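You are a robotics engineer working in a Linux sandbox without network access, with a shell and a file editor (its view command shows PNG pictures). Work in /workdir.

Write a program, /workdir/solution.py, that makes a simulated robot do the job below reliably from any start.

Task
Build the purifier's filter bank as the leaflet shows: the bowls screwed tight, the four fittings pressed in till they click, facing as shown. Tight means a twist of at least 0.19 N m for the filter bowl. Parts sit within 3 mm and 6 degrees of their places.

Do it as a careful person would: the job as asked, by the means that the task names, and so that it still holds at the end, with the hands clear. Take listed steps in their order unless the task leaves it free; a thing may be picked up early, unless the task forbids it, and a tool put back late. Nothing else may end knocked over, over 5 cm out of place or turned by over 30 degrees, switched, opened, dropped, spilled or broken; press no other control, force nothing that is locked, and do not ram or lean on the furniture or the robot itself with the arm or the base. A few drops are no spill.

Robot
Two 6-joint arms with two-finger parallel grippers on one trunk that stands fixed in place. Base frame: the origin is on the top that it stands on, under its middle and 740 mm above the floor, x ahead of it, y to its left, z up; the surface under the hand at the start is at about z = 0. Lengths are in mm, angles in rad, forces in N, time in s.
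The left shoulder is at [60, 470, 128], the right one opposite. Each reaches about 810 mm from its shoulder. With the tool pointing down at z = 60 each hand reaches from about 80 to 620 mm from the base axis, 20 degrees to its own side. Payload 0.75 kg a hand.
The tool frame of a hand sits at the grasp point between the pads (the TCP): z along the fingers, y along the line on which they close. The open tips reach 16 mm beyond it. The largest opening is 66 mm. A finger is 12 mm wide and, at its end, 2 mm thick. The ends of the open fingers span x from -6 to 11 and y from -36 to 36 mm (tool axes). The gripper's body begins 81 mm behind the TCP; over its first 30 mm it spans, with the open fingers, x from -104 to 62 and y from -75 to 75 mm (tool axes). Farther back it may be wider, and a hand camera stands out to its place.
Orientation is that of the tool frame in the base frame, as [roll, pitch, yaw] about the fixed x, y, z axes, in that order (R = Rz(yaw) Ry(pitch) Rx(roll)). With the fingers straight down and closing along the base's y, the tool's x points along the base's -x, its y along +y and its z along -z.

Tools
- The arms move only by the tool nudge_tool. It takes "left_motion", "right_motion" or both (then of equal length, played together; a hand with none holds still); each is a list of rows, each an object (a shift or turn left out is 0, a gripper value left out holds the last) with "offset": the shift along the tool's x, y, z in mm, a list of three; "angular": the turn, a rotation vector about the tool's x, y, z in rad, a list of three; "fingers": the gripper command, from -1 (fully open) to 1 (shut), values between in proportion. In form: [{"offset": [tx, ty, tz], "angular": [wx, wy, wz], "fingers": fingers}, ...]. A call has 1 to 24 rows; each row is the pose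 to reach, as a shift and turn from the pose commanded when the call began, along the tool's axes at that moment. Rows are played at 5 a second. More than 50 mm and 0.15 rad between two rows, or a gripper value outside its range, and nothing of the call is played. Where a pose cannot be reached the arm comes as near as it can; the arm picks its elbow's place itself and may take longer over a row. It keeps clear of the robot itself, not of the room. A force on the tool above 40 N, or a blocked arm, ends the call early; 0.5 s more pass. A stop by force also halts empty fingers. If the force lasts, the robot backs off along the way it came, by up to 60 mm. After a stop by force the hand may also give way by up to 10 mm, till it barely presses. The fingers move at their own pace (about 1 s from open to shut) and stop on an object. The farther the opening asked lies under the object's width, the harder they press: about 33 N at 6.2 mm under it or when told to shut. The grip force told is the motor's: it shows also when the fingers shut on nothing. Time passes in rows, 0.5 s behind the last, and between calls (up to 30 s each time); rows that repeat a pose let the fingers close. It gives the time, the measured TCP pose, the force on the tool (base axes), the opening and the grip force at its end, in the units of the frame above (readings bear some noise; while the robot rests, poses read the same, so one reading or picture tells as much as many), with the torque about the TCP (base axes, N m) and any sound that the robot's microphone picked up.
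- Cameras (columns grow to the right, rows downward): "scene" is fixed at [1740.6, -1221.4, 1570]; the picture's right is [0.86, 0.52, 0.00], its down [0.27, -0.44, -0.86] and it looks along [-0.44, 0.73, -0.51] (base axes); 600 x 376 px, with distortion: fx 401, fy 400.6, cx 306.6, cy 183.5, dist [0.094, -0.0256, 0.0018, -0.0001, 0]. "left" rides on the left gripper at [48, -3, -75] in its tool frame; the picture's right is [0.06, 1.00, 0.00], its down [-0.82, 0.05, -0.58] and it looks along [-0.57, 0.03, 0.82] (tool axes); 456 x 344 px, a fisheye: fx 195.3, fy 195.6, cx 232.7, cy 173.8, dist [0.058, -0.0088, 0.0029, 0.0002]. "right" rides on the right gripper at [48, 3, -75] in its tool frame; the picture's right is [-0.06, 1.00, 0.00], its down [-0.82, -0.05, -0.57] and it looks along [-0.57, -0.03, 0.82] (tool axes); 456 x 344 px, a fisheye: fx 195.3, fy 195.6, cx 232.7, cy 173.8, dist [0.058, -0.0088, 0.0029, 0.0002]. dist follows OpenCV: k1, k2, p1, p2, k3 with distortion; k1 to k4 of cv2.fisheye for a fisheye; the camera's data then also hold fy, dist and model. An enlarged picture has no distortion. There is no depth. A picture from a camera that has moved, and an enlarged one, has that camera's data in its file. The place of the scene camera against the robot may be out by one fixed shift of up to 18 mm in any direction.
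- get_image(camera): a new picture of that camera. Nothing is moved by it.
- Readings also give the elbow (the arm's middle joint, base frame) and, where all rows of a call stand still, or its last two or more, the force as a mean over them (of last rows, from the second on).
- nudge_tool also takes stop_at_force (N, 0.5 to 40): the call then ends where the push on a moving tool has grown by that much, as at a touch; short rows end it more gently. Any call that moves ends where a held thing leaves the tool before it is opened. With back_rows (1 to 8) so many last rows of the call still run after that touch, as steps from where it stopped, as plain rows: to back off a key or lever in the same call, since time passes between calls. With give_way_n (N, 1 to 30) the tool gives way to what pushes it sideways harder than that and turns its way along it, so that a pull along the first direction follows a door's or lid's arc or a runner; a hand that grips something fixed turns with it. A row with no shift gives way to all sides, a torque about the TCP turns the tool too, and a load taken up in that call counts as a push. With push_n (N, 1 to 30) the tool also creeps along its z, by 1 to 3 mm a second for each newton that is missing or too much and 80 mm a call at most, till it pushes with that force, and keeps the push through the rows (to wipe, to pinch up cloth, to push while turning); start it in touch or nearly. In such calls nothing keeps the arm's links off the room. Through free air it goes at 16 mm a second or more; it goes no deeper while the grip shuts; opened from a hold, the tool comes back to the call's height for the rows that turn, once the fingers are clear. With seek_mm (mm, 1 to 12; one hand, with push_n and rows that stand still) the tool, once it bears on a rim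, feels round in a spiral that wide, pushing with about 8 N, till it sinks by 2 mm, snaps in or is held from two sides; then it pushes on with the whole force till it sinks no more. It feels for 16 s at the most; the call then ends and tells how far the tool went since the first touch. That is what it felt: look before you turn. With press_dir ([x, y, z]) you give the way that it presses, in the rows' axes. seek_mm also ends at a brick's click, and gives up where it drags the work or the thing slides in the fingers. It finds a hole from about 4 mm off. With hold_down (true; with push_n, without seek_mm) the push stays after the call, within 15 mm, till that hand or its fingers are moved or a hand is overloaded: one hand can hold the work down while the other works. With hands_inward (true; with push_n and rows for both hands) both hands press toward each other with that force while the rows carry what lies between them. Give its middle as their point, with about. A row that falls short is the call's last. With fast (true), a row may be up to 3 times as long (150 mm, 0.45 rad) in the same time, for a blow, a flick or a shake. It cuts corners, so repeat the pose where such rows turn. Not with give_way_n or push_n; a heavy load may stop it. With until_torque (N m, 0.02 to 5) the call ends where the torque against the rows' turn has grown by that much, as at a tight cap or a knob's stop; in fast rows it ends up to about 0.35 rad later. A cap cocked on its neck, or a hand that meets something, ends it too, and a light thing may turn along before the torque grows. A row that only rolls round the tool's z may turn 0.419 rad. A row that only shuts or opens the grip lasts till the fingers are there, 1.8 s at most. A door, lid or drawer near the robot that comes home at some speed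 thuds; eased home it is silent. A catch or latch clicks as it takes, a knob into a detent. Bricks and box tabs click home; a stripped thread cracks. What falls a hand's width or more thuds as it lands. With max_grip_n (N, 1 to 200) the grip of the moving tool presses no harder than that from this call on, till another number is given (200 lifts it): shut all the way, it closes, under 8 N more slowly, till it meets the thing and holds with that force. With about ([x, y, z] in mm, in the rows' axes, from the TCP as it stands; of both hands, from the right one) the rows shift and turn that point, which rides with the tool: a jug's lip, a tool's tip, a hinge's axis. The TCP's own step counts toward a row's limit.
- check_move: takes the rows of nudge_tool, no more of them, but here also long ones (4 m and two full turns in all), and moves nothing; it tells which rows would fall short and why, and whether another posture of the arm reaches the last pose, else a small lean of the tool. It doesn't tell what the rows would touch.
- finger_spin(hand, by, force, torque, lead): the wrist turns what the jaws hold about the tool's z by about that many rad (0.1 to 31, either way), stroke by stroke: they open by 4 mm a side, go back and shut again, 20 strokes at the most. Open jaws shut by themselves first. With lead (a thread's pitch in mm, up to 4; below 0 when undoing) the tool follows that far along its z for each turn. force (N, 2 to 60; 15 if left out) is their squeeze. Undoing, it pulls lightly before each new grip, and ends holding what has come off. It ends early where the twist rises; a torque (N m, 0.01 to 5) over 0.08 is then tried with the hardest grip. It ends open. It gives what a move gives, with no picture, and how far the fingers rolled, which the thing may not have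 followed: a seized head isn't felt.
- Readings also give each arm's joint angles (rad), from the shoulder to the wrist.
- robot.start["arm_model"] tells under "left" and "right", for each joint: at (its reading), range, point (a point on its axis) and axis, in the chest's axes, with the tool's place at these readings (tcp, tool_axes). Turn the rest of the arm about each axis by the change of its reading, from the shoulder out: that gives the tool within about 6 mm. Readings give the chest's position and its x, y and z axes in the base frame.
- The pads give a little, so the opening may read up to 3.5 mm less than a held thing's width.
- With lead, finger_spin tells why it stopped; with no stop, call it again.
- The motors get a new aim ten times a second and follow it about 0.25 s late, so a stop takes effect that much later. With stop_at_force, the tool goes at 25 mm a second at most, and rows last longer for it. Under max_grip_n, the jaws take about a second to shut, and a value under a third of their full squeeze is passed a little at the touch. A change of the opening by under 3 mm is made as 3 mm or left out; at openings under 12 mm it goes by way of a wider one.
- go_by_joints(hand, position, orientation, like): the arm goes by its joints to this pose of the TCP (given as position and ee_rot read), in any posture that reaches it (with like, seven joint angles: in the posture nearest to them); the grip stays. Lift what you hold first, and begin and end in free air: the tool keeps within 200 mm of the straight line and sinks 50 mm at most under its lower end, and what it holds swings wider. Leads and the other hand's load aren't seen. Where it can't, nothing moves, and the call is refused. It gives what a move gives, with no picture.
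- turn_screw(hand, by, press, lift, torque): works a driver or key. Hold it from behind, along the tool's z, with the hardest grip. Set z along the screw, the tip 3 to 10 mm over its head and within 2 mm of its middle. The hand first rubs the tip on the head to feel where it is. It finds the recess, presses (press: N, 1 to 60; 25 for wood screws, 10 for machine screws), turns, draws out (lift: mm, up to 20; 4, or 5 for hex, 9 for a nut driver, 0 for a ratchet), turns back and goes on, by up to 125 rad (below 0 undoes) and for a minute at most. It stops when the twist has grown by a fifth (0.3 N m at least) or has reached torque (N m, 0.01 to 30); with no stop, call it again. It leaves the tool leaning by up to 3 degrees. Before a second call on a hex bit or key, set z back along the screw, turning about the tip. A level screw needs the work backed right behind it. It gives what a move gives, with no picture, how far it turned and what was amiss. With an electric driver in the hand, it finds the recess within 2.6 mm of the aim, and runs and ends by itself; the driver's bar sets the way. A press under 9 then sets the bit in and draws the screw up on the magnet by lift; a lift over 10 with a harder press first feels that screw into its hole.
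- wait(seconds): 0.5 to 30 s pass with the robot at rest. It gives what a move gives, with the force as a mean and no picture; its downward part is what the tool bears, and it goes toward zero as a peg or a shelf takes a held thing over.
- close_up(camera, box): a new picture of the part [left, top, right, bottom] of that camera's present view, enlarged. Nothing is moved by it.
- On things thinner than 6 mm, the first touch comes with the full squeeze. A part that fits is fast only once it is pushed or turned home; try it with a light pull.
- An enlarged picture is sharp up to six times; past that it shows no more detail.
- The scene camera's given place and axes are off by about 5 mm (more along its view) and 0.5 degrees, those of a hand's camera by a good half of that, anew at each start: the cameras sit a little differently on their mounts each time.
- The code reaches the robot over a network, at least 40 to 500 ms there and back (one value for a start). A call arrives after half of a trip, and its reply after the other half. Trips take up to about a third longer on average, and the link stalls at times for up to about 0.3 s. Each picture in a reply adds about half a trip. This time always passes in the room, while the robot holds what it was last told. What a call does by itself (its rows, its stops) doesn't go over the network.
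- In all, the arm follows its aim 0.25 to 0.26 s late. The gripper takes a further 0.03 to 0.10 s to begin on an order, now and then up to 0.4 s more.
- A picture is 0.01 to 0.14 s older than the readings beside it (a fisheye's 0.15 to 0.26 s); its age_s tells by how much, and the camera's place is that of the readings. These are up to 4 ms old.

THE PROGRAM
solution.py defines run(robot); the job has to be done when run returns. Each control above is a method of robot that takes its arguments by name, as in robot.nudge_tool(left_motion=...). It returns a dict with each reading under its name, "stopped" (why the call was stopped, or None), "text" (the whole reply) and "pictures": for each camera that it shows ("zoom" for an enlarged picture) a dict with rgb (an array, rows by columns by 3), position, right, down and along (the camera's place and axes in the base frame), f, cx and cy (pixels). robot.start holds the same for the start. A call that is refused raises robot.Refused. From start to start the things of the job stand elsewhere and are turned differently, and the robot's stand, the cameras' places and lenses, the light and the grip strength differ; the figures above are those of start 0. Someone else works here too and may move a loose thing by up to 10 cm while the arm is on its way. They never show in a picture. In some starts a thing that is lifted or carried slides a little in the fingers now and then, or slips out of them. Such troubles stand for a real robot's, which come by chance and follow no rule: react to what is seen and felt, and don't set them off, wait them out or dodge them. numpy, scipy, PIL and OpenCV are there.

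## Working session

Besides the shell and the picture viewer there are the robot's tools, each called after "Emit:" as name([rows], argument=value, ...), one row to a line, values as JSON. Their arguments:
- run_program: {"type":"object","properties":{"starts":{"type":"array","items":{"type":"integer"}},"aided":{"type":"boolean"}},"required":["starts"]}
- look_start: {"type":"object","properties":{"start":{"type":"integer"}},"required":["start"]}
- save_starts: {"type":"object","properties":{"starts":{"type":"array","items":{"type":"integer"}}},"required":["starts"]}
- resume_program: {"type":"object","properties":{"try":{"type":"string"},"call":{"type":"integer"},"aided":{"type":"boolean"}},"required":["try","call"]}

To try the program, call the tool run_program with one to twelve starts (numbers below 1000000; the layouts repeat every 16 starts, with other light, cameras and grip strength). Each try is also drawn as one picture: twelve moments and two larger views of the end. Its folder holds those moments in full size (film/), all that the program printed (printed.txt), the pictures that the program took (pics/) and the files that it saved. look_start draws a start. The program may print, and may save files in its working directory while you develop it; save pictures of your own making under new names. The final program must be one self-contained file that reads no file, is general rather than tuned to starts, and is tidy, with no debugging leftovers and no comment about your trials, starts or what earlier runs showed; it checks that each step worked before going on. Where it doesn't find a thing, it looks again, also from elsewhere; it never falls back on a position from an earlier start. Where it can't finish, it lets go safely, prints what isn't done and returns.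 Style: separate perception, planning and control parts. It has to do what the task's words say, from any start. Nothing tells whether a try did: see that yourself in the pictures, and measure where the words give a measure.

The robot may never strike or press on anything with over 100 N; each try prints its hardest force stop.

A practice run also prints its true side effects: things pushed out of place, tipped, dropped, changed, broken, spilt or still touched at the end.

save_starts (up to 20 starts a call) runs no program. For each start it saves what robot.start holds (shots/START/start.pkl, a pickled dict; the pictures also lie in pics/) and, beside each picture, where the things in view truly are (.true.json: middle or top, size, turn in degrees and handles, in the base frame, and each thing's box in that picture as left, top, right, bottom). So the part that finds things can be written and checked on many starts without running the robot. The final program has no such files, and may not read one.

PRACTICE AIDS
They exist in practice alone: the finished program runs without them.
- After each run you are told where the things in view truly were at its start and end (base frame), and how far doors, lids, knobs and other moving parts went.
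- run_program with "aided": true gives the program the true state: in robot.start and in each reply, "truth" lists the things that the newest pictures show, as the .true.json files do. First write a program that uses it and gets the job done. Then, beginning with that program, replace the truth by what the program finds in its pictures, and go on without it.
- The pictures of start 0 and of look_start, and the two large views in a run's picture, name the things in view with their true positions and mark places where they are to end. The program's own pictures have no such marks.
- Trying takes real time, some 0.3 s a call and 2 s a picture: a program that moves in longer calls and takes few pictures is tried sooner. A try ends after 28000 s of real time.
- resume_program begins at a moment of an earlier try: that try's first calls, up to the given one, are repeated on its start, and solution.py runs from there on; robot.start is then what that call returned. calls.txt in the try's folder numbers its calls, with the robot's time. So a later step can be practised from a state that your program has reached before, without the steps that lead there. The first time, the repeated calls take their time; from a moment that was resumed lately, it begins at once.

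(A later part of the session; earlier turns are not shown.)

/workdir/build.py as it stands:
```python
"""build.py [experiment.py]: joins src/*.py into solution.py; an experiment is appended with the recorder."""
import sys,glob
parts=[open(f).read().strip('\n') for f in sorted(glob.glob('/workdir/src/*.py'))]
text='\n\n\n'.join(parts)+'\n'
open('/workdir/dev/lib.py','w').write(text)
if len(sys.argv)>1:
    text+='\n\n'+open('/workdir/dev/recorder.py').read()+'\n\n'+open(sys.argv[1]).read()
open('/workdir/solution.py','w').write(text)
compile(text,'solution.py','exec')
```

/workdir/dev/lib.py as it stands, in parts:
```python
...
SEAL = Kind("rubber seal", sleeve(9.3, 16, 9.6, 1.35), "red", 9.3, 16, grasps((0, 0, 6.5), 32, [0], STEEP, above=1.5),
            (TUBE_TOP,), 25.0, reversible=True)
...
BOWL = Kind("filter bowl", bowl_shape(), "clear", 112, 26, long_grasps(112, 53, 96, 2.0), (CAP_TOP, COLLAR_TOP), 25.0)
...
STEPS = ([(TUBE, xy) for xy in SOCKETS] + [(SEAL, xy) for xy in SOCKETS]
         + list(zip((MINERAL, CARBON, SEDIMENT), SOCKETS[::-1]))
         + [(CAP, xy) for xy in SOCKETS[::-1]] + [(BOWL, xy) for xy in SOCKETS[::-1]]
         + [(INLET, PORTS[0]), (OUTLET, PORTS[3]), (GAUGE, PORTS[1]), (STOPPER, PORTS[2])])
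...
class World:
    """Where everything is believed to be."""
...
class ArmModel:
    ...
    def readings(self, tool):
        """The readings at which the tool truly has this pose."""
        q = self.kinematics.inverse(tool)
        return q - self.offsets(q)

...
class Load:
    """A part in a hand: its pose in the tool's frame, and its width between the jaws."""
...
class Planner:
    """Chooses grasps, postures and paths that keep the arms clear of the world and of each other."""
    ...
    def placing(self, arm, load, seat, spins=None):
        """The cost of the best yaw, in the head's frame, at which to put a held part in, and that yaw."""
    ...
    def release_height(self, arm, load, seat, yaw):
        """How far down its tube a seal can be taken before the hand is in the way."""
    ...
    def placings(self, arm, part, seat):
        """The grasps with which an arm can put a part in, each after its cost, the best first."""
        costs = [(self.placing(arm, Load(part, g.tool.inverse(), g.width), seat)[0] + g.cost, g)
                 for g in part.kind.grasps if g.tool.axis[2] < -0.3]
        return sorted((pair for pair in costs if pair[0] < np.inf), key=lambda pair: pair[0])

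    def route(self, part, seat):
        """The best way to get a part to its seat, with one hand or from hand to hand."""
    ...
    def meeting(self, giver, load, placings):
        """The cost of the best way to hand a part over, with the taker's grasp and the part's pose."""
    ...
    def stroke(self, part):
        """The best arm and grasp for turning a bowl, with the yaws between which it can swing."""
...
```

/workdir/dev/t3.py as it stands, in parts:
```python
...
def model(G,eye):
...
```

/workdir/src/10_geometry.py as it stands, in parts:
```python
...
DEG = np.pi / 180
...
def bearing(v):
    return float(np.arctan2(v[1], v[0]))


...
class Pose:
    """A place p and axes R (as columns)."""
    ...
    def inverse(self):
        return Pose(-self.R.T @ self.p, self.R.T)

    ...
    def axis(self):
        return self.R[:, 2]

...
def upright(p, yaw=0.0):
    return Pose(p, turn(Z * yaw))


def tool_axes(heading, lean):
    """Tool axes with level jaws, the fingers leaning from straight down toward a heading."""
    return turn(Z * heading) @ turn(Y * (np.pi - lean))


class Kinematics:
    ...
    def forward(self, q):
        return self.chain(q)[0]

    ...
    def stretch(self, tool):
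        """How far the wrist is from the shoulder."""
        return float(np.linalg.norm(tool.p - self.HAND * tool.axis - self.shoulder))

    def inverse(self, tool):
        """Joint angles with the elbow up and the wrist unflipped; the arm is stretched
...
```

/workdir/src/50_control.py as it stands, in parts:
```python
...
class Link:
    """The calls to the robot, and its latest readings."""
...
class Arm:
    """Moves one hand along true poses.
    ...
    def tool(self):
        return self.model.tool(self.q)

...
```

```bash
cd /workdir && cat dev/e7.py dev/c1.py dev/t22.py; sed -n 1,200p dev/e6.py
```

```text
def aimed(arm,target,heading,lean,roll,dist):
    while True:
        R=tool_axes(bearing(target-arm.kinematics.shoulder)+heading,lean)@turn(Z*roll)
        t=Pose(target-R[:,2]*dist,R)
        if arm.kinematics.stretch(t)<580 or lean>1.1: return t
        lean+=0.03
def calib(link,L,R):
    S=[]; head=None
    for arm,sg in ((L,1),(R,-1)):
        arm.travel(Pose([350,sg*430,300],tool_axes(0,0.1)))
    for arm,sg in ((L,1),(R,-1)):
        t=np.array([460,0,40.]) if head is None else head.at([0,0,40])
        for i,(hd,lean,roll,dist) in enumerate([(.5,.15,.2,230),(.7,.55,0,190),(0,.75,.6,190),(-.3,.3,-.3,130),(-.1,.1,.9,130),(.6,.3,-.6,130)]):
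            arm.move(aimed(arm,t,sg*hd,lean,-sg*roll,dist),rest=2)
            hp=head or upright([460,0,0])
            v=arm.look(hp.at([[x,y,40] for x in (-55,60) for y in (-135,135)]),45 if i==0 else 15)
            res=None
            if i>=2:
                b=Body(HEAD,head,spread_of(4,4,4,.02,.02,.02)); f=fit_body(v,b,(),(14,10,6,4,3))
                if f.share>0.55: res=b,f
            if res is None: res=find_head(v); say('search')
            if res is None or res[1].share<0.5: say('not found'); continue
            b,f=res
            S.append(Sighting.of(arm.model,v.q,v,b,f))
            head,mis=calibrate([L.model,R.model],S,head or upright(b.pose.p*[1,1,0],b.pose.yaw)); t=head.at([0,0,40])
            say(arm.side,i,'q',v.q,f.count,round(f.share,2),'seen',b.pose.p,'head',head.p,round(head.yaw/DEG,2),np.array(mis))
        arm.move(Pose([350,sg*330,280],tool_axes(-sg*.4,0.2)))
    for a in (L,R): say(a.side,a.model.errors[:8]/DEG,a.model.errors[8:11],a.model.errors[11:]/DEG)
    return head
def wide(arm):
    pic=arm.link.call('close_up',camera=arm.side,box=[112,4,352,204])['pictures']['zoom']
    arm.link.close_up=lambda *a: pic
    try: return arm.look(np.zeros(3))
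    finally: del arm.link.close_up
@recorded
def run(robot):
    link=Link(robot); L=Arm(link,'left'); R=Arm(link,'right')
    head=calib(link,L,R)
    pickle.dump((robot.start['truth'],head.p,head.R),open('truth.pkl','wb'))
    sc=robot.start['pictures']['scene']
    pic=link.close_up('scene',camera_pose(sc),np.array([[x,y,z] for x in (60,650) for y in (-330,330) for z in (0,280)]),3)
    pickle.dump(pic,open('scene.pkl','wb'))
    for arm,sg in ((L,1),(R,-1)):
        arm.move(Pose([420,sg*330,300],tool_axes(-sg*1.9,.55)),speed=230,rest=2); wide(arm); arm.look(np.array([[x,y,z] for x,z in ((350,0),(260,0),(100,265),(200,265)) for y in (-250,250)]),3)
        for x,y in ((400,260),(560,260),(560,450),(400,470)):
            arm.move(aimed(arm,np.array([x,sg*y,0.]),0,.2,0,290),speed=230,rest=2); wide(arm)
        r=link.call('get_image',camera=arm.side); pickle.dump(r['truth'],open(f'truth_{arm.side}.pkl','wb'))
    if abs(tr(robot.start,'filter head')[0]['centre'][1]+38)<1:
        a=Pose([430,40,270],tool_axes(-90*DEG,50*DEG)); b=Pose([430,-40,270],tool_axes(90*DEG,40*DEG))
        L.travel(a.shifted(-60*a.axis)); R.travel(b.shifted(-60*b.axis)); L.move(a,opening=16); R.move(b,opening=16)
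        for y in (10,20,30,40,50,60,70,80,100):
            s=R.commanded.inverse()@R.commanded.shifted(Y*y)
            r=link.call('check_move',right_motion=[{'offset':s.p.tolist()}]); say(y,r['text'])
        for y in (-20,0,5,10):
            R.move(b.shifted(Y*(y+40))); say(y,R.tool.p,L.tool.p,R.read_pose().p,L.read_pose().p,R.reading('wrist_force')); wide(R)
def aimed(arm,target,heading,lean,roll,dist):
    while True:
        R=tool_axes(bearing(target-arm.kinematics.shoulder)+heading,lean)@turn(Z*roll)
        t=Pose(target-R[:,2]*dist,R)
        if arm.kinematics.stretch(t)<580 or lean>1.1: return t
        lean+=0.03
def calib(link,L,R):
    S=[]; head=None
    for arm,sg in ((L,1),(R,-1)):
        arm.travel(Pose([350,sg*430,300],tool_axes(0,0.1)))
    for arm,sg in ((L,1),(R,-1)):
        t=np.array([460,0,40.]) if head is None else head.at([0,0,40])
        for i,(hd,lean,roll,dist) in enumerate([(.5,.15,.2,230),(.7,.55,0,190),(0,.75,.6,190),(-.3,.3,-.3,130),(-.1,.1,.9,130),(.6,.3,-.6,130)]):
            arm.move(aimed(arm,t,sg*hd,lean,-sg*roll,dist),rest=2)
            hp=head or upright([460,0,0])
            v=arm.look(hp.at([[x,y,40] for x in (-55,60) for y in (-135,135)]),45 if i==0 else 15)
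            res=None
            if i>=2:
                b=Body(HEAD,head,spread_of(4,4,4,.02,.02,.02)); f=fit_body(v,b,(),(14,10,6,4,3))
                if f.share>0.55: res=b,f
            if res is None: res=find_head(v); say('search')
            if res is None or res[1].share<0.5: say('not found'); continue
            b,f=res
            S.append(Sighting.of(arm.model,v.q,v,b,f))
            head,mis=calibrate([L.model,R.model],S,head or upright(b.pose.p*[1,1,0],b.pose.yaw)); t=head.at([0,0,40])
            say(arm.side,i,'q',v.q,f.count,round(f.share,2),'seen',b.pose.p,'head',head.p,round(head.yaw/DEG,2),np.array(mis))
        arm.move(Pose([350,sg*330,280],tool_axes(-sg*.4,0.2)))
    for a in (L,R): say(a.side,a.model.errors[:8]/DEG,a.model.errors[8:11],a.model.errors[11:]/DEG)
    return head
from sf import *
import time
starts=[int(a) for a in sys.argv[1:]] or (0,1,2,3,5,6,7,9,11,13,14,15)
ims=[]
def lying(k,n,z=2): return Rest(Pose([-k.height/2,0,z+k.radius],turn(Y*np.pi/2)),np.arange(0,n,9)*DEG,5.)
for s in starts:
    t0=time.time()
    d=loadrun(f'012_start{s}'); T,hp,hR=pickle.load(open(f'/workdir/runs/012_start{s}/truth.pkl','rb'))
    head=Body(HEAD.shape,Pose(hp,hR)); V=[mkview(x) for x in d['views']]
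    r=search([Clues(V[k],[head]) for k in (12,14,18,20)],LEAFLET,[Rest(Pose(),np.arange(-30,31,4)*DEG,9.)],[[200,-220],[440,220]],least=.05)
    known=[head,Body(LEAFLET.shape,r[0][1])]; W=dict(head=(hp,hR),leaflet=(r[0][1].p,r[0][1].R),parts=[]); out=f'{s} leaf {r[0][0]:.2f}'
    for idx,area,kinds in (((12,14,15,16,17),[[280,100],[700,600]],[(SEAL,3),(OUTLET,1),(INLET,1),(STOPPER,1),(TUBE,3),(GAUGE,1)]),((18,20,21,22,23),[[260,-620],[700,-100]],[(CAP,3),(MINERAL,1),(CARBON,1),(SEDIMENT,1),(BOWL,3)])):
        cl=[Clues(V[k],known) for k in idx]; bodies=[]
        for kind,n in kinds:
            t1=time.time()
            fit=kind in (INLET,OUTLET,GAUGE,STOPPER)
            yaws={INLET:np.arange(-110,-69,20),OUTLET:np.arange(70,111,20),GAUGE:np.arange(-20,21,20)}.get(kind,np.zeros(1))*DEG
            rests=[Rest(Pose([0,0,6 if fit else 4]),yaws)]
            if kind is BOWL: rests.append(lying(kind,360))
            r=search(cl,kind,rests,area,n+1,least=.1)
            out+=f' |{kind.name[:4]}'
            for i,(sc,p) in enumerate(r):
                c=p.at(kind.middle); e=min([np.linalg.norm(np.array(t['centre'][:2])-c[:2]) for t in T if t['name']==kind.name] or [-1])
                out+=f' {sc:.2f}' + (f'({e:.0f})' if e>=0 and i<n else '' if i<n else '!')+('L' if p.axis[2]<.5 else '')
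                if i<n: bodies.append(Body(kind.shape,p)); W['parts'].append((kind.name,p.p,p.R))
                if i<n and p.axis[2]<.5: out+=f"[{bearing(p.axis)/DEG:.0f} vs {[t['yaw'] for t in T if t['tilt']>45]}]"
            if len(r)>n: cl=[Clues(V[k],known+bodies) for k in idx]
        ims.append(overlay(V[idx[1] if idx[0]==12 else 23],bodies,1,5))
    pickle.dump(W,open(f'/workdir/dev/world{s}.pkl','wb'))
    print(out,round(time.time()-t0,1),flush=True)
save(f'a{starts[0]}.png',mosaic(ims,4))
def aimed(arm,target,heading,lean,roll,dist):
    while True:
        R=tool_axes(bearing(target-arm.kinematics.shoulder)+heading,lean)@turn(Z*roll)
        t=Pose(target-R[:,2]*dist,R)
        if arm.kinematics.stretch(t)<580 or lean>1.1: return t
        lean+=0.03
def calib(link,L,R):
    S=[]; head=None
    for arm,sg in ((L,1),(R,-1)):
        arm.travel(Pose([350,sg*430,300],tool_axes(0,0.1)))
    for arm,sg in ((L,1),(R,-1)):
        t=np.array([460,0,40.]) if head is None else head.at([0,0,40])
        for i,(hd,lean,roll,dist) in enumerate([(.5,.15,.2,230),(.7,.55,0,190),(0,.75,.6,190),(-.3,.3,-.3,130),(-.1,.1,.9,130),(.6,.3,-.6,130)]):
            arm.move(aimed(arm,t,sg*hd,lean,-sg*roll,dist),rest=2)
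            hp=head or upright([460,0,0])
            v=arm.look(hp.at([[x,y,40] for x in (-55,60) for y in (-135,135)]),45 if i==0 else 15)
            res=None
            if i>=2:
                b=Body(HEAD,head,spread_of(4,4,4,.02,.02,.02)); f=fit_body(v,b,(),(14,10,6,4,3))
                if f.share>0.55: res=b,f
            if res is None: res=find_head(v); say('search')
            if res is None or res[1].share<0.5: say('not found'); continue
            b,f=res
            S.append(Sighting.of(arm.model,v.q,v,b,f))
            head,mis=calibrate([L.model,R.model],S,head or upright(b.pose.p*[1,1,0],b.pose.yaw)); t=head.at([0,0,40])
            say(arm.side,i,'q',v.q,f.count,round(f.share,2),'seen',b.pose.p,'head',head.p,round(head.yaw/DEG,2),np.array(mis))
        arm.move(Pose([350,sg*330,280],tool_axes(-sg*.4,0.2)))
    for a in (L,R): say(a.side,a.model.errors[:8]/DEG,a.model.errors[8:11],a.model.errors[11:]/DEG)
    return head
def corners(body,grow=2):
    P=np.vstack([np.array([a,b]) for a,b,r in body.shape.solids]); r=max(r for a,b,r in body.shape.solids)+grow
    return body.pose.at(np.vstack([P+d*r for d in (X,-X,Y,-Y)]+[P+Z*4,P-Z*4]))
def near(link,name,p):
    r=link.readings if 'truth' in link.readings else link.robot.start
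    c=[t for t in tr(r,name)] or tr(link.robot.start,name)
    t=min(c,key=lambda t:np.linalg.norm(np.array(t['centre'][:2])-p[:2])); return t
def show(link,cam,name):
    r=link.call('get_image',camera=cam)
    say('TRUTH',[(t['name'],t['centre'],t['yaw'],t['tilt'],t['foot_top_z']) for t in r['truth'] if name in t['name'] and abs(t['centre'][1]+30)<170])
def tool_at(point,heading,lean,pad):
    R=tool_axes(heading,lean); return Pose(point-R@[2,0,pad],R)
def pick(arm,kind,p,gz,pad,lean,heading=None,yaw=0,others=(),force=None,width=None):
    b=Body(kind.shape,upright(p,yaw),spread_of(4,4,1.5,0,0,.1 if kind in(INLET,OUTLET,GAUGE) else 0))
    hd=bearing(b.pose.p-arm.kinematics.shoulder) if heading is None else heading
    g=lambda: tool_at(b.pose.at([0,0,gz]),hd,lean,pad)
    pre=g().shifted(Z*(kind.height-gz+30))
    op=min(66,(width or 2*kind.radius)+16)
    up=arm.tool.shifted(Z*max(0,200-arm.tool.p[2]))
    arm.move(up,pre.shifted(Z*max(0,190-pre.p[2])),pre,rest=2,opening=op)
    v=arm.look(corners(b),14); f=fit_body(v,b,[Body(HOLDER,b.pose)] if p[2]>5 else (),(24,16,10,6,4,3,3)); say(kind.name,'seen',b.pose.p,round(b.pose.yaw/DEG,1),f.count,round(f.share,2))
    arm.move(g().shifted(Z*max(12,kind.height-gz+8)),speed=80); arm.move(g().shifted(Z*3),speed=50); arm.settle(g(),g().p,1.2)
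    say('at grasp',g().twist_to(arm.tool)[:3])
    arm.grip(0,rows=4,**({'max_grip_n':force} if force else {})); say('gripped',arm.opening,arm.reading('finger_force'),g().twist_to(arm.tool)[:3])
    hold=arm.tool.inverse()@b.pose; hold.p[1]-=(hold.at([0,0,gz]))[1]
    return hold
def see(arm,kind,hold,head,seat,others=()):
    b=Body(kind.shape,arm.tool@hold)
    v=arm.look(np.vstack([corners(b),head.at(seat+[[35,0,10],[-35,0,10],[0,35,10],[0,-35,10]])]),10)
    b=Body(kind.shape,v.tool@hold); b.spread=spread_about(v.tool,b.pose.p,2,.7,2,.02,.05,.03)
    f=fit_body(v,b,(),(14,10,6,4,3,3))
    h=Body(HEAD,head,spread_of(3,3,.7,.003,.003,.015)); fh=fit_body(v,h,[b]+list(others),(14,10,6,4,3,3))
    new=v.tool.inverse()@b.pose
    say('in hand',hold.twist_to(new)*[1,1,1,57,57,57],f.count,round(f.share,2),'head',head.twist_to(h.pose)*[1,1,1,57,57,57],fh.count,round(fh.share,2))
    return new,h.pose,v
def put(arm,kind,hold,head,xy,z_entry,z_end,heading,others=(),high=150,yaw=None,forces=(4,8,14),tube=None):
    def goal(h,hold,z):
        part=h@upright([*xy,z],yaw or 0)
        t=part@hold.inverse()
        if yaw is None: t=t.turned_about(part.p,part.axis*wrap(heading-bearing(np.cross(t.R[:,1],Z))))
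        return t
    now=arm.tool; part=now@hold
    arm.move(now.shifted(Z*20),speed=50,free=False)
    arm.move(now.shifted(Z*(high-part.p[2])),goal(head,hold,max(high,z_entry+20)),rest=1)
    arm.move(goal(head,hold,z_entry+14),speed=90,rest=2)
    hold,h,v=see(arm,kind,hold,head,np.array([*xy,30.]),others)
    if tube is not None:
        tb=Body(TUBE.shape,h@upright([*xy,24])); tb.spread=spread_about(tb.pose,tb.pose.p,.3,.3,1.5,.015,.015,0)
        f=fit_body(v,tb,[Body(kind.shape,v.tool@hold)]+[o for o in others if o is not tube],(10,6,4,3)); d=h.local(tb.pose.at([0,0,96])); say('tube top',d-[*xy,0],f.count,round(f.share,2)); xy=d[:2]
    def rep(tag):
        p=h.inverse()@arm.tool@hold
        say(tag,'foot',p.p-[*xy,0],'tilt',p.axis[:2]*57,'F',arm.reading('wrist_force'),'op',arm.opening)
        return p.p[2]
    for attempt in range(4):
        for dz in (8,4,3):
            arm.move(goal(h,hold,z_entry+dz),speed=40); rep('hover')
        arm.move(goal(h,hold,z_entry-6),speed=25,free=False)
        if rep('try')<z_entry-2.5: break
    z=z_entry-6
    while z>z_end:
        z=max(z_end,z-20); arm.move(goal(h,hold,z),speed=40,free=False); rep('down')
    for F in forces:
        q=arm.model.readings(goal(h,hold,rep('before')))
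        u=q-arm.sag+arm.give(q,(arm.tool@hold).p,-Z*F); u[1]+=arm.BAND[1]
        arm.play([u]*4); rep(f'press {F}')
    return h,hold
def release(arm,op,back=40):
    arm.move(arm.tool,free=False)
    arm.grip(op,rows=2); t=arm.tool
    arm.move(t.shifted(Z*back),speed=60)
def resync(arm):
    arm.commanded=arm.kinematics.forward(arm.q-arm.sag)
def seek(arm,F,w=5):
    d=arm.tool.R.T@-Z
    r=arm.link.call('nudge_tool',**{f'{arm.side}_motion':[{'offset':[0,0,0]}]*2},push_n=F,seek_mm=w,press_dir=d.tolist())
    resync(arm); say('seek time',r['time'])
def put2(arm,kind,hold,head,xy,z_entry,z_end,heading,others=(),high=150,yaw=None,F=10,tube=None,own=False,bias=(0,0)):
    def goal(h,hold,z):
        part=h@upright([*(xy+bias),z],yaw or 0)
        t=part@hold.inverse()
        if yaw is None: t=t.turned_about(part.p,part.axis*wrap(heading-bearing(np.cross(t.R[:,1],Z))))
        return t
    now=arm.tool; part=now@hold
    arm.move(now.shifted(Z*20),speed=50,free=False)
    arm.move(now.shifted(Z*(high-part.p[2])),goal(head,hold,max(high,z_entry+20)),goal(head,hold,z_entry+12),rest=2,speed=200)
    hold,h,v=see(arm,kind,hold,head,np.array([*xy,30.]),others)
    if tube is not None:
        tb=Body(TUBE.shape,h@upright([*xy,25])); tb.spread=spread_about(tb.pose,tb.pose.p,.3,.3,1.,.015,.015,0)
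        f=fit_body(v,tb,[Body(kind.shape,v.tool@hold)]+[o for o in others if o is not tube],(10,6,4,3)); d=h.local(tb.pose.at([0,0,96])); say('tube top',d-[*xy,0],f.count,round(f.share,2)); xy=d[:2]
    def rep(tag):
        p=h.inverse()@arm.tool@hold
        say(tag,'foot',p.p-[*xy,0],'tilt',p.axis[:2]*57,'F',arm.reading('wrist_force'),'op',arm.opening,'t',arm.link.readings['time'])
        return p.p[2]
    if own:
        for attempt in range(4):
            for dz in (6,3):
                arm.move(goal(h,hold,z_entry+dz),speed=40); rep('hover')
            arm.move(goal(h,hold,z_entry-5),speed=25,free=False)
            if rep('try')<z_entry-2.5: break
        arm.move(goal(h,hold,z_end),speed=60,free=False); rep('down')
    else:
        for dz in (6,2):
            arm.move(goal(h,hold,z_entry+dz),speed=40); rep('hover')
        seek(arm,F); z=rep('sought')
        if z>z_end+3 and z<z_entry-3: seek(arm,F); rep('again')
    see(arm,kind,hold,h,np.array([*xy,30.]),others)
    return h,hold
def release2(arm,op,back=40):
    arm.grip(op,rows=2,max_grip_n=200); t=arm.tool
    arm.move(t.shifted(Z*back),speed=80,free=False)
@recorded
def run(robot):
    link=Link(robot); L=Arm(link,'left'); R=Arm(link,'right')
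    hy=tr(robot.start,'filter head')[0]['centre'][1]; var={-38:0,-33:1,-28:2}[int(hy)]
    head=calib(link,L,R); off=(head.p-tr(robot.start,'filter head')[0]['centre'])*[1,1,0]
    P=lambda n,i,z=4: np.array([*tr(robot.start,n)[i]['centre'][:2],z])+off
    xy=np.array(SOCKETS[1]); flat=lambda h: upright(h.p*[1,1,0],h.yaw)
    hL=bearing(head.at([*xy,0])-L.kinematics.shoulder); hR=bearing(head.at([*xy,0])-R.kinematics.shoulder)
    def photo(arm,hd,name):
        arm.travel(tool_at(head.at([*xy,200]),hd,.5,0).shifted(-30*turn(Z*hd)[:,0]))
        arm.look(head.at([[x,y,z] for x in (-55,60) for y in (-70,70) for z in (24,130)]),5); show(link,arm.side,name)
    def home(arm,sg): arm.move(arm.tool.shifted(Z*max(0,200-arm.tool.p[2])),speed=200,free=False); arm.travel(Pose([350,sg*330,260],tool_axes(-sg*.4,0.2)))
    seal=P('rubber seal',1); ex=unit(P('rubber seal',1)-P('core tube',1)); ey=np.cross(Z,ex)
    for kind,y,gz,port,yaw in ((OUTLET,-30,30,3,90*DEG),(STOPPER,-82,24,2,None)):
        hold=pick(L,kind,seal+ex*85+ey*y+Z*2,gz,9 if yaw else 10,.25 if yaw else .45,heading=bearing(ex)-90*DEG if yaw else -60*DEG,yaw=bearing(ex)+90*DEG)
        h,hold=put2(L,kind,hold,head,np.array(PORTS[port]),38,26,-70*DEG,high=110,yaw=yaw,F=(25,20,30)[var],bias=(0,0) if yaw else (1.5,1.5)); release2(L,30); head=flat(h)
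        L.look(head.at([[46+x,PORTS[port][1]+y,z] for x in (-15,15) for y in (-25,25) for z in (24,70)]),5); show(link,'left','o'); home(L,1)
    hold=pick(L,TUBE,P('core tube',0),84,3,.4)
    h,hold=put2(L,TUBE,hold,head,xy,47,25,hL,high=125,F=8,bias=(0,2.5)); release2(L,32); head=flat(h); photo(L,hL,'tube')
    tube=Body(TUBE.shape,head@upright([*xy,25]))
    hold=pick(L,SEAL,P('rubber seal',0),5.5,12,.4,force=(2,3,5)[var])
    h,hold=put2(L,SEAL,hold,head,xy,121,62,hL,[tube],high=140,tube=tube,own=True); release2(L,46,80); head=flat(h); photo(L,hL,'seal')
    home(L,1)
    hold=pick(R,CARBON,P('carbon cartridge',0),66,3,.4)
    h,hold=put2(R,CARBON,hold,head,xy,121,34,hR,[tube],high=135,F=8,tube=tube,own=var==2); release2(R,52,50); head=flat(h); photo(R,hR,'cartridge')
    cart=Body(CARBON.shape,head@upright([*xy,34]))
    hold=pick(R,CAP,P('end cap',2),7.5,11,.4)
    h,hold=put2(R,CAP,hold,head,xy,121,113,hR,[tube,cart],high=150,tube=tube,F=(8,12,20)[var]); release2(R,48); head=flat(h); photo(R,hR,'cap')
    hold=pick(R,BOWL,P('filter bowl',2),98,6,.35)
    h,hold=put2(R,BOWL,hold,head,xy,128,50,hR,[tube,cart],high=140,own=True)
    hold,h,v=see(R,BOWL,hold,h,np.array([*xy,30.]),[cart])
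    def rep(tag):
        p=h.inverse()@R.tool@hold
        say(tag,'foot',p.p-[*xy,0],'tilt',p.axis[:2]*57,'yaw',round(p.yaw/DEG),'F',R.reading('wrist_force'),R.reading('ft_torque'),'op',R.opening); return p
    def goal(z,hd):
        part=h@upright([*xy,z]); t=part@hold.inverse()
        return t.turned_about(part.p,part.axis*wrap(hd-bearing(np.cross(t.R[:,1],Z))))
    for z in (43,28): R.move(goal(z,hR),speed=30,free=z>42); rep('in')
    W=.95; tight=0
    for stroke in range(11):
        z=rep('start').p[2]
        hs=np.linspace(hR+(W if stroke else 0),hR-W,7 if stroke>5 else 2)
        for a,b in zip(hs,hs[1:]):
            R.move(*[goal(z-3,c) for c in np.linspace(a,b,int(abs(a-b)/.12)+2)[1:]],speed=200,free=False); z=rep('turn').p[2]
            if abs(R.reading('ft_torque')[2])>.3: tight+=1
            if tight>2: break
        else:
            R.move(goal(z,b),free=False); R.grip(66,rows=1); show(link,'right','filter')
            R.move(*[goal(z,a) for a in np.linspace(b,hR+W,16)],speed=200); R.move(goal(z,hR+W)); R.grip(0,rows=2)
            continue
        break
    release2(R,66,50); photo(R,hR,'l'); home(R,-1)
```

```bash
cd /workdir && cat dev/c2.py; cat dev/sf.py; cat dev/showv.py; ls runs; ls start0/pics; ls shots/0 shots/0/pics
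```

```text
def corners(body,grow=2):
    P=np.vstack([np.array([a,b]) for a,b,r in body.shape.solids]); r=max(r for a,b,r in body.shape.solids)+grow
    return body.pose.at(np.vstack([P+d*r for d in (X,-X,Y,-Y)]+[P+Z*4,P-Z*4]))
def near(link,name,p):
    r=link.readings if 'truth' in link.readings else link.robot.start
    c=[t for t in tr(r,name)] or tr(link.robot.start,name)
    t=min(c,key=lambda t:np.linalg.norm(np.array(t['centre'][:2])-p[:2])); return t
def show(link,cam,name):
    r=link.call('get_image',camera=cam)
    say('TRUTH',[(t['name'],t['centre'],t['yaw'],t['tilt'],t['foot_top_z']) for t in r['truth'] if name in t['name'] and abs(t['centre'][1]+30)<170])
def tool_at(point,heading,lean,pad):
    R=tool_axes(heading,lean); return Pose(point-R@[2,0,pad],R)
def pick(arm,kind,p,gz,pad,lean,heading=None,yaw=0,others=(),force=None,width=None):
    b=Body(kind.shape,upright(p,yaw),spread_of(4,4,1.5,0,0,.1 if kind in(INLET,OUTLET,GAUGE) else 0))
    hd=bearing(b.pose.p-arm.kinematics.shoulder) if heading is None else heading
    g=lambda: tool_at(b.pose.at([0,0,gz]),hd,lean,pad)
    pre=g().shifted(Z*(kind.height-gz+30))
    op=min(66,(width or 2*kind.radius)+16)
    up=arm.tool.shifted(Z*max(0,200-arm.tool.p[2]))
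    arm.move(up,pre.shifted(Z*max(0,190-pre.p[2])),pre,rest=2,opening=op)
    v=arm.look(corners(b),14); f=fit_body(v,b,[Body(HOLDER,b.pose)] if p[2]>5 else (),(24,16,10,6,4,3,3)); say(kind.name,'seen',b.pose.p,round(b.pose.yaw/DEG,1),f.count,round(f.share,2))
    arm.move(g().shifted(Z*max(12,kind.height-gz+8)),speed=80); arm.move(g().shifted(Z*3),speed=50); arm.settle(g(),g().p,1.2)
    say('at grasp',g().twist_to(arm.tool)[:3])
    arm.grip(0,rows=4,**({'max_grip_n':force} if force else {})); say('gripped',arm.opening,arm.reading('finger_force'),g().twist_to(arm.tool)[:3])
    hold=arm.tool.inverse()@b.pose; hold.p[1]-=(hold.at([0,0,gz]))[1]
    return hold
def see(arm,kind,hold,head,seat,others=()):
    b=Body(kind.shape,arm.tool@hold)
    v=arm.look(np.vstack([corners(b),head.at(seat+[[35,0,10],[-35,0,10],[0,35,10],[0,-35,10]])]),10)
    b=Body(kind.shape,v.tool@hold); b.spread=spread_about(v.tool,b.pose.p,2,.7,2,.02,.05,.03)
    f=fit_body(v,b,(),(14,10,6,4,3,3))
    h=Body(HEAD,head,spread_of(3,3,.7,.003,.003,.015)); fh=fit_body(v,h,[b]+list(others),(14,10,6,4,3,3))
    new=v.tool.inverse()@b.pose
    say('in hand',hold.twist_to(new)*[1,1,1,57,57,57],f.count,round(f.share,2),'head',head.twist_to(h.pose)*[1,1,1,57,57,57],fh.count,round(fh.share,2))
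    return new,h.pose,v
def put(arm,kind,hold,head,xy,z_entry,z_end,heading,others=(),high=150,yaw=None,forces=(4,8,14),tube=None):
    def goal(h,hold,z):
        part=h@upright([*xy,z],yaw or 0)
        t=part@hold.inverse()
        if yaw is None: t=t.turned_about(part.p,part.axis*wrap(heading-bearing(np.cross(t.R[:,1],Z))))
        return t
    now=arm.tool; part=now@hold
    arm.move(now.shifted(Z*20),speed=50,free=False)
    arm.move(now.shifted(Z*(high-part.p[2])),goal(head,hold,max(high,z_entry+20)),rest=1)
    arm.move(goal(head,hold,z_entry+14),speed=90,rest=2)
    hold,h,v=see(arm,kind,hold,head,np.array([*xy,30.]),others)
    if tube is not None:
        tb=Body(TUBE.shape,h@upright([*xy,24])); tb.spread=spread_about(tb.pose,tb.pose.p,.3,.3,1.5,.015,.015,0)
        f=fit_body(v,tb,[Body(kind.shape,v.tool@hold)]+[o for o in others if o is not tube],(10,6,4,3)); d=h.local(tb.pose.at([0,0,96])); say('tube top',d-[*xy,0],f.count,round(f.share,2)); xy=d[:2]
    def rep(tag):
        p=h.inverse()@arm.tool@hold
        say(tag,'foot',p.p-[*xy,0],'tilt',p.axis[:2]*57,'F',arm.reading('wrist_force'),'op',arm.opening)
        return p.p[2]
    for attempt in range(4):
        for dz in (8,4,3):
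            arm.move(goal(h,hold,z_entry+dz),speed=40); rep('hover')
        arm.move(goal(h,hold,z_entry-6),speed=25,free=False)
        if rep('try')<z_entry-2.5: break
    z=z_entry-6
    while z>z_end:
        z=max(z_end,z-20); arm.move(goal(h,hold,z),speed=40,free=False); rep('down')
    for F in forces:
        q=arm.model.readings(goal(h,hold,rep('before')))
        u=q-arm.sag+arm.give(q,(arm.tool@hold).p,-Z*F); u[1]+=arm.BAND[1]
        arm.play([u]*4); rep(f'press {F}')
    return h,hold
def release(arm,op,back=40):
    arm.move(arm.tool,free=False)
    arm.grip(op,rows=2); t=arm.tool
    arm.move(t.shifted(Z*back),speed=60)
"""offline shape fitting"""
import sys,pickle,cv2,numpy as np
sys.path[:0]=['/workdir','/workdir/dev']
from lib import *
from tools import save,mosaic
np.set_printoptions(suppress=True,linewidth=200,precision=2)
def loadrun(r): return pickle.load(open(f'/workdir/runs/{r}/log.pkl','rb'))
def mkview(d):
    v=View(d,Pose(d['p'],d['R'])); v.q=d['q']; v.tool=Pose(*d['tool']); v.opening=d['opening']; v.side=d['side']; return v
def overlay(v,bodies,sc=2,spacing=5,col=(255,0,255),others=None,img=None):
    im=cv2.resize(v.rgb.astype(np.uint8),None,fx=sc,fy=sc,interpolation=cv2.INTER_CUBIC) if img is None else img
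    for b in bodies:
        p,t=visible_edges(v,b,bodies if others is None else others,spacing)
        for u in v.pixels(p): cv2.circle(im,tuple(np.round((u+.5)*sc-.5).astype(int)),1,col,-1)
    return im
def shapefit(views,make,params,free,reaches=(14,10,6,4,3,3),sig=0.5):
    """make(params)->(Shape,Pose). free: names. each view gets a small camera shift."""
    params=dict(params); base=[v.pose for v in views]; off=np.zeros((len(views),3))
    def pts(par,k,o,step):
        s,pose=make(par); v=views[k]; eye=pose.local(base[k].p+o)
        return s,pose,eye
    for reach in reaches:
        J=[];r=[];F=[]
        for k,v in enumerate(views):
            v.pose=base[k].shifted(off[k])
            s,pose=make(params); eye=pose.local(v.pose.p)
            step=4*np.linalg.norm(pose.p-v.pose.p)/v.f
            P,T=s.edges(eye,step); keep=~s.hides(P,eye,-0.25); W=pose.at(P); keep&=v.shows(v.pixels(W))
            N=edge_normals(v,W,T@pose.R.T); px=v.pixels(W)
            o,found=nearest_edges(v,px,N,reach)
            cols=[]
            for n in free:
                for h in (1e-3,-1e-3,1e-5):
                    s2,p2=make({**params,n:params[n]+h}); P2,_=s2.edges(p2.local(v.pose.p),step)
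                    if len(P2)==len(P): break
                cols.append(((v.pixels(p2.at(P2))-px)*N).sum(1)/h)
            for kk in range(len(views)):
                for a in np.eye(3):
                    cols.append(((v.pixels(W-a*1e-3)-px)*N).sum(1)/1e-3*(kk==k))
            J.append(np.array(cols).T[keep]); r.append(o[keep]); F.append(found[keep])
        J=np.vstack(J); r=np.concatenate(r); F=np.concatenate(F)
        prior=np.r_[[1/3.**2]*len(free),[1/sig**2]*off.size]; cur=np.r_[np.zeros(len(free)),off.ravel()]
        dx=np.zeros(J.shape[1])
        for sc in np.geomspace(reach/2,max(.5,reach/8),8):
            w=F/(1+((r-J@dx)/sc)**2)
            H=J.T@(w[:,None]*J)+np.diag(prior); dx=np.linalg.solve(H,J.T@(w*r)-prior*cur)
        for n,d in zip(free,dx): params[n]+=d
        off+=dx[len(free):].reshape(-1,3)
    sd=np.sqrt(np.diag(np.linalg.inv(H)))
    for k,v in enumerate(views): v.pose=base[k].shifted(off[k])
    print(' '.join(f'{n}={params[n]:.2f}({s:.2f})' for n,s in zip(free,sd)),'share',round(float((F&(abs(r-J@dx)<1)).mean()),2),'off',off.ravel())
    return params
def tri(views,pix):
    A=np.zeros((3,3));b=np.zeros(3)
    for v,u in zip(views,pix):
        d=v.rays(np.array(u,float)); M=np.eye(3)-np.outer(d,d); A+=M; b+=M@v.pose.p
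    p=np.linalg.solve(A,b); return p
_mk=mkview
def mkview(d):
    v=_mk(d)
    for piece in finger_pieces(v.opening,1.5): v.cover(v.tool.at(piece),v.clear)
    return v
def spread_of(*s): return np.diag(s)[:, np.array(s) > 0]
KINDS={k.name:k for k in (TUBE,SEAL,SEDIMENT,CARBON,MINERAL,CAP,BOWL,INLET,OUTLET,GAUGE,STOPPER)}
KINDS.update({'inlet elbow':INLET,'outlet elbow':OUTLET,'flush stopper':STOPPER})
"""showv.py run cols scale i j k... : mosaic of logged views -> view/a.png"""
import sys,pickle,cv2,numpy as np
sys.path.insert(0,'/workdir')
from tools import *
d=pickle.load(open(f'/workdir/runs/{sys.argv[1]}/log.pkl','rb')); cols=int(sys.argv[2]); sc=float(sys.argv[3]); ims=[]
idx=[]
for a in sys.argv[4:]:
    if ':' in a: s,e=a.split(':'); idx+=list(range(int(s),min(int(e or 9999),len(d['views']))))
    else: idx.append(int(a))
for k in idx:
    v=d['views'][k]; i=v['rgb'].copy()
    if sc!=1: i=cv2.resize(i,None,fx=sc,fy=sc,interpolation=cv2.INTER_AREA if sc<1 else cv2.INTER_CUBIC)
    cv2.putText(i,f"{k} {v['side'][0]} c{v['call']}",(3,14),0,0.5,(255,0,255),1); ims.append(i)
save('a.png',mosaic(ims,cols))
002_start1
003_start0
004_start0
005_start0
006_start0
006_start2
007_start0
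008_start0
009_start0
009_start7
010_start0
011_start0
011_start14
011_start4
012_start0
012_start1
012_start11
012_start13
012_start14
012_start15
012_start2
012_start3
012_start5
012_start6
012_start7
012_start9
000_left.json
000_left.png
000_right.json
000_right.png
000_scene.json
000_scene.png
shots/0:
pics
start.pkl

shots/0/pics:
000_left.json
000_left.png
000_left.true.json
000_right.json
000_right.png
000_right.true.json
000_scene.json
000_scene.png
000_scene.true.json
```

View /workdir/start0/pics/000_scene.png

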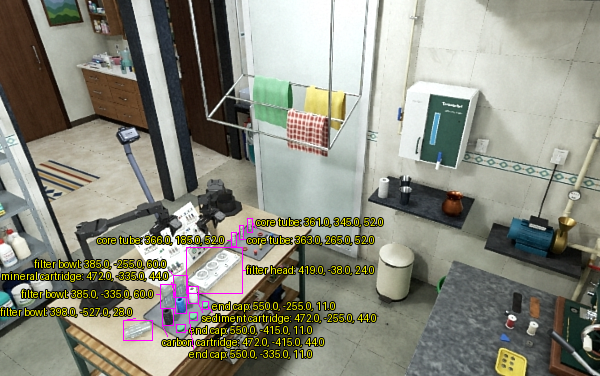

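```bash
cd /workdir && cat > dev/dry.py <<'EOF'
"""kinematic dry run of the planner: dry.py start [head x] """
import sys,time
from sf import *
from tools import load
class FakeRobot:
    class Refused(Exception): pass
    def __init__(s,k): s.start=load(k)
def setpose(arm,tool,opening=None):
    r=arm.link.readings; p=arm.kinematics.forward(arm.model.readings(tool))
    r[f'{arm.side}_position']=p.p; r[f'{arm.side}_ee_rot']=Rotation.from_matrix(p.R).as_euler('xyz')
    if opening is not None: r[f'{arm.side}_grip_width']=opening
def mkworld(k,hx=None,hyaw=None):
    d=pickle.load(open(f'/workdir/dev/world{k}.pkl','rb')); w=World()
    w.head=Pose(*d['head']); w.leaflet=Pose(*d['leaflet'])
    if hx: w.head=upright([hx,w.head.p[1],0],w.head.yaw if hyaw is None else hyaw*DEG)
    for n,p,R in d['parts']:
        part=next(x for x in w.parts if x.kind.name==n and x.pose is None); part.pose=Pose(p,R)
        if part.kind.clicks: w.holders.append(part.pose)
    link=Link(FakeRobot(k)); link.readings=dict(link.readings)
    arms=[Arm(link,s) for s in ('left','right')]
    for a,sg in zip(arms,(1,-1)): setpose(a,Pose([330,sg*440,290],tool_axes(0,.1)),66)
    return w,arms,Planner(w,arms)
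def desc(tool):
    return f'hd{bearing(np.cross(tool.R[:,1],Z))/DEG:.0f} ln{np.arccos(-tool.axis[2])/DEG:.0f}'
if __name__=='__main__':
    k=int(sys.argv[1]); hx=float(sys.argv[2]) if len(sys.argv)>2 else None
    w,arms,P=mkworld(k,hx)
    print('start',k,'head',w.head.p,round(w.head.yaw/DEG),'leaflet',w.leaflet.p,round(w.leaflet.yaw/DEG))
    for kind,seat in STEPS:
        t0=time.time()
        cands=[p for p in w.parts if p.kind is kind and not p.seat]
        cands.sort(key=lambda p:(p.pose.axis[2]>.5,abs(p.pose.p[1])))
        part=cands[0]; r=P.route(part,seat)
        out=f'{kind.name[:10]:10} {seat[1]:5.0f} cost {r.cost:.2f}'
        if r.picker:
            out+=f' pick {r.picker.side[0]} {desc(part.pose@r.grasp.tool)}'
            load=Load(part,r.grasp.tool.inverse(),r.grasp.width)
            if r.placer is not r.picker:
                c,g,pose=P.meeting(r.picker,load,P.placings(r.placer,part,seat)); load=Load(part,g.tool.inverse(),g.width)
                out+=f' MEET {c:.2f} {desc(pose@r.grasp.tool)} / {desc(pose@g.tool)}'
            c,yaw=P.placing(r.placer,load,seat); t=w.head@upright((*seat,kind.home),yaw)@load.hold.inverse()
            out+=f' place {r.placer.side[0]} {c:.2f} {desc(t)} stretch {r.placer.kinematics.stretch(t):.0f}'
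            if kind is SEAL: out+=f' release {P.release_height(r.placer,load,seat,yaw)}'
        part.seat=seat; part.pose=upright((*seat,kind.home),kind.facing or 0)
        if kind is BOWL:
            s=P.stroke(part); out+=' stroke '+(f'{s[0].side[0]} ln{np.arccos(-s[1].tool.axis[2])/DEG:.0f} {s[2]/DEG:.0f}..{s[3]/DEG:.0f}' if s else 'NONE')
        print(out,f'{time.time()-t0:.1f}s',flush=True)
EOF
export OMP_NUM_THREADS=1 OPENBLAS_NUM_THREADS=1; python3 build.py; cd dev; time python3 dry.py 0
```

```text
start 0 head [419.39 -33.07   0.  ] 1 leaflet [267.5 -64.3   0. ] 4
core tube    -82 cost 1.63 pick l hd40 ln45 place l 0.11 hd-69 ln45 stretch 553 0.3s
core tube      0 cost 0.22 pick l hd-30 ln25 place l 0.03 hd-59 ln25 stretch 550 0.4s
core tube     82 cost 0.00 pick l hd-20 ln15 place l 0.00 hd-49 ln15 stretch 522 0.3s
rubber sea   -82 cost 3.84 pick l hd40 ln40 place l 1.49 hd-59 ln40 stretch 548 release 93.0 1.8s
rubber sea     0 cost 2.14 pick l hd10 ln25 place l 0.62 hd-59 ln25 stretch 531 release 53.0 1.9s
rubber sea    82 cost 1.55 pick l hd-20 ln15 place l 0.43 hd-49 ln15 stretch 502 release 43.0 2.6s
mineral ca    82 cost 1.02 pick r hd90 ln35 place r 0.02 hd61 ln35 stretch 525 0.6s
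carbon car     0 cost 0.21 pick r hd10 ln15 place r 0.21 hd51 ln15 stretch 532 0.7s
sediment c   -82 cost 0.03 pick r hd20 ln15 place r 0.00 hd41 ln15 stretch 474 0.4s
end cap       82 cost 2.57 pick r hd20 ln25 place r 1.97 hd61 ln25 stretch 565 0.8s
end cap        0 cost 2.18 pick r hd20 ln15 place r 1.72 hd51 ln15 stretch 540 0.8s
end cap      -82 cost 2.18 pick r hd10 ln15 place r 1.72 hd41 ln15 stretch 484 1.1s
filter bow    82 cost 3.55 pick r hd-121 ln46 place r 1.31 hd-109 ln45 stretch 499 stroke l ln0 73..-177 1.8s
filter bow     0 cost 0.21 pick r hd50 ln25 place r 0.08 hd51 ln25 stretch 504 stroke r ln10 141..-39 1.0s
filter bow   -82 cost 0.07 pick r hd20 ln15 place r 0.07 hd41 ln15 stretch 483 stroke r ln10 170..-80 0.7s
blue inlet  -123 cost inf 0.3s
yellow out   123 cost 1.46 pick l hd-86 ln15 place l 0.17 hd-89 ln15 stretch 526 0.2s
pressure g   -41 cost inf 0.5s
red stoppe    41 cost 5.06 pick l hd-110 ln55 place l 2.03 hd-109 ln55 stretch 551 0.8s
real	0m17.532s
user	0m14.497s
sys	0m2.948s
```

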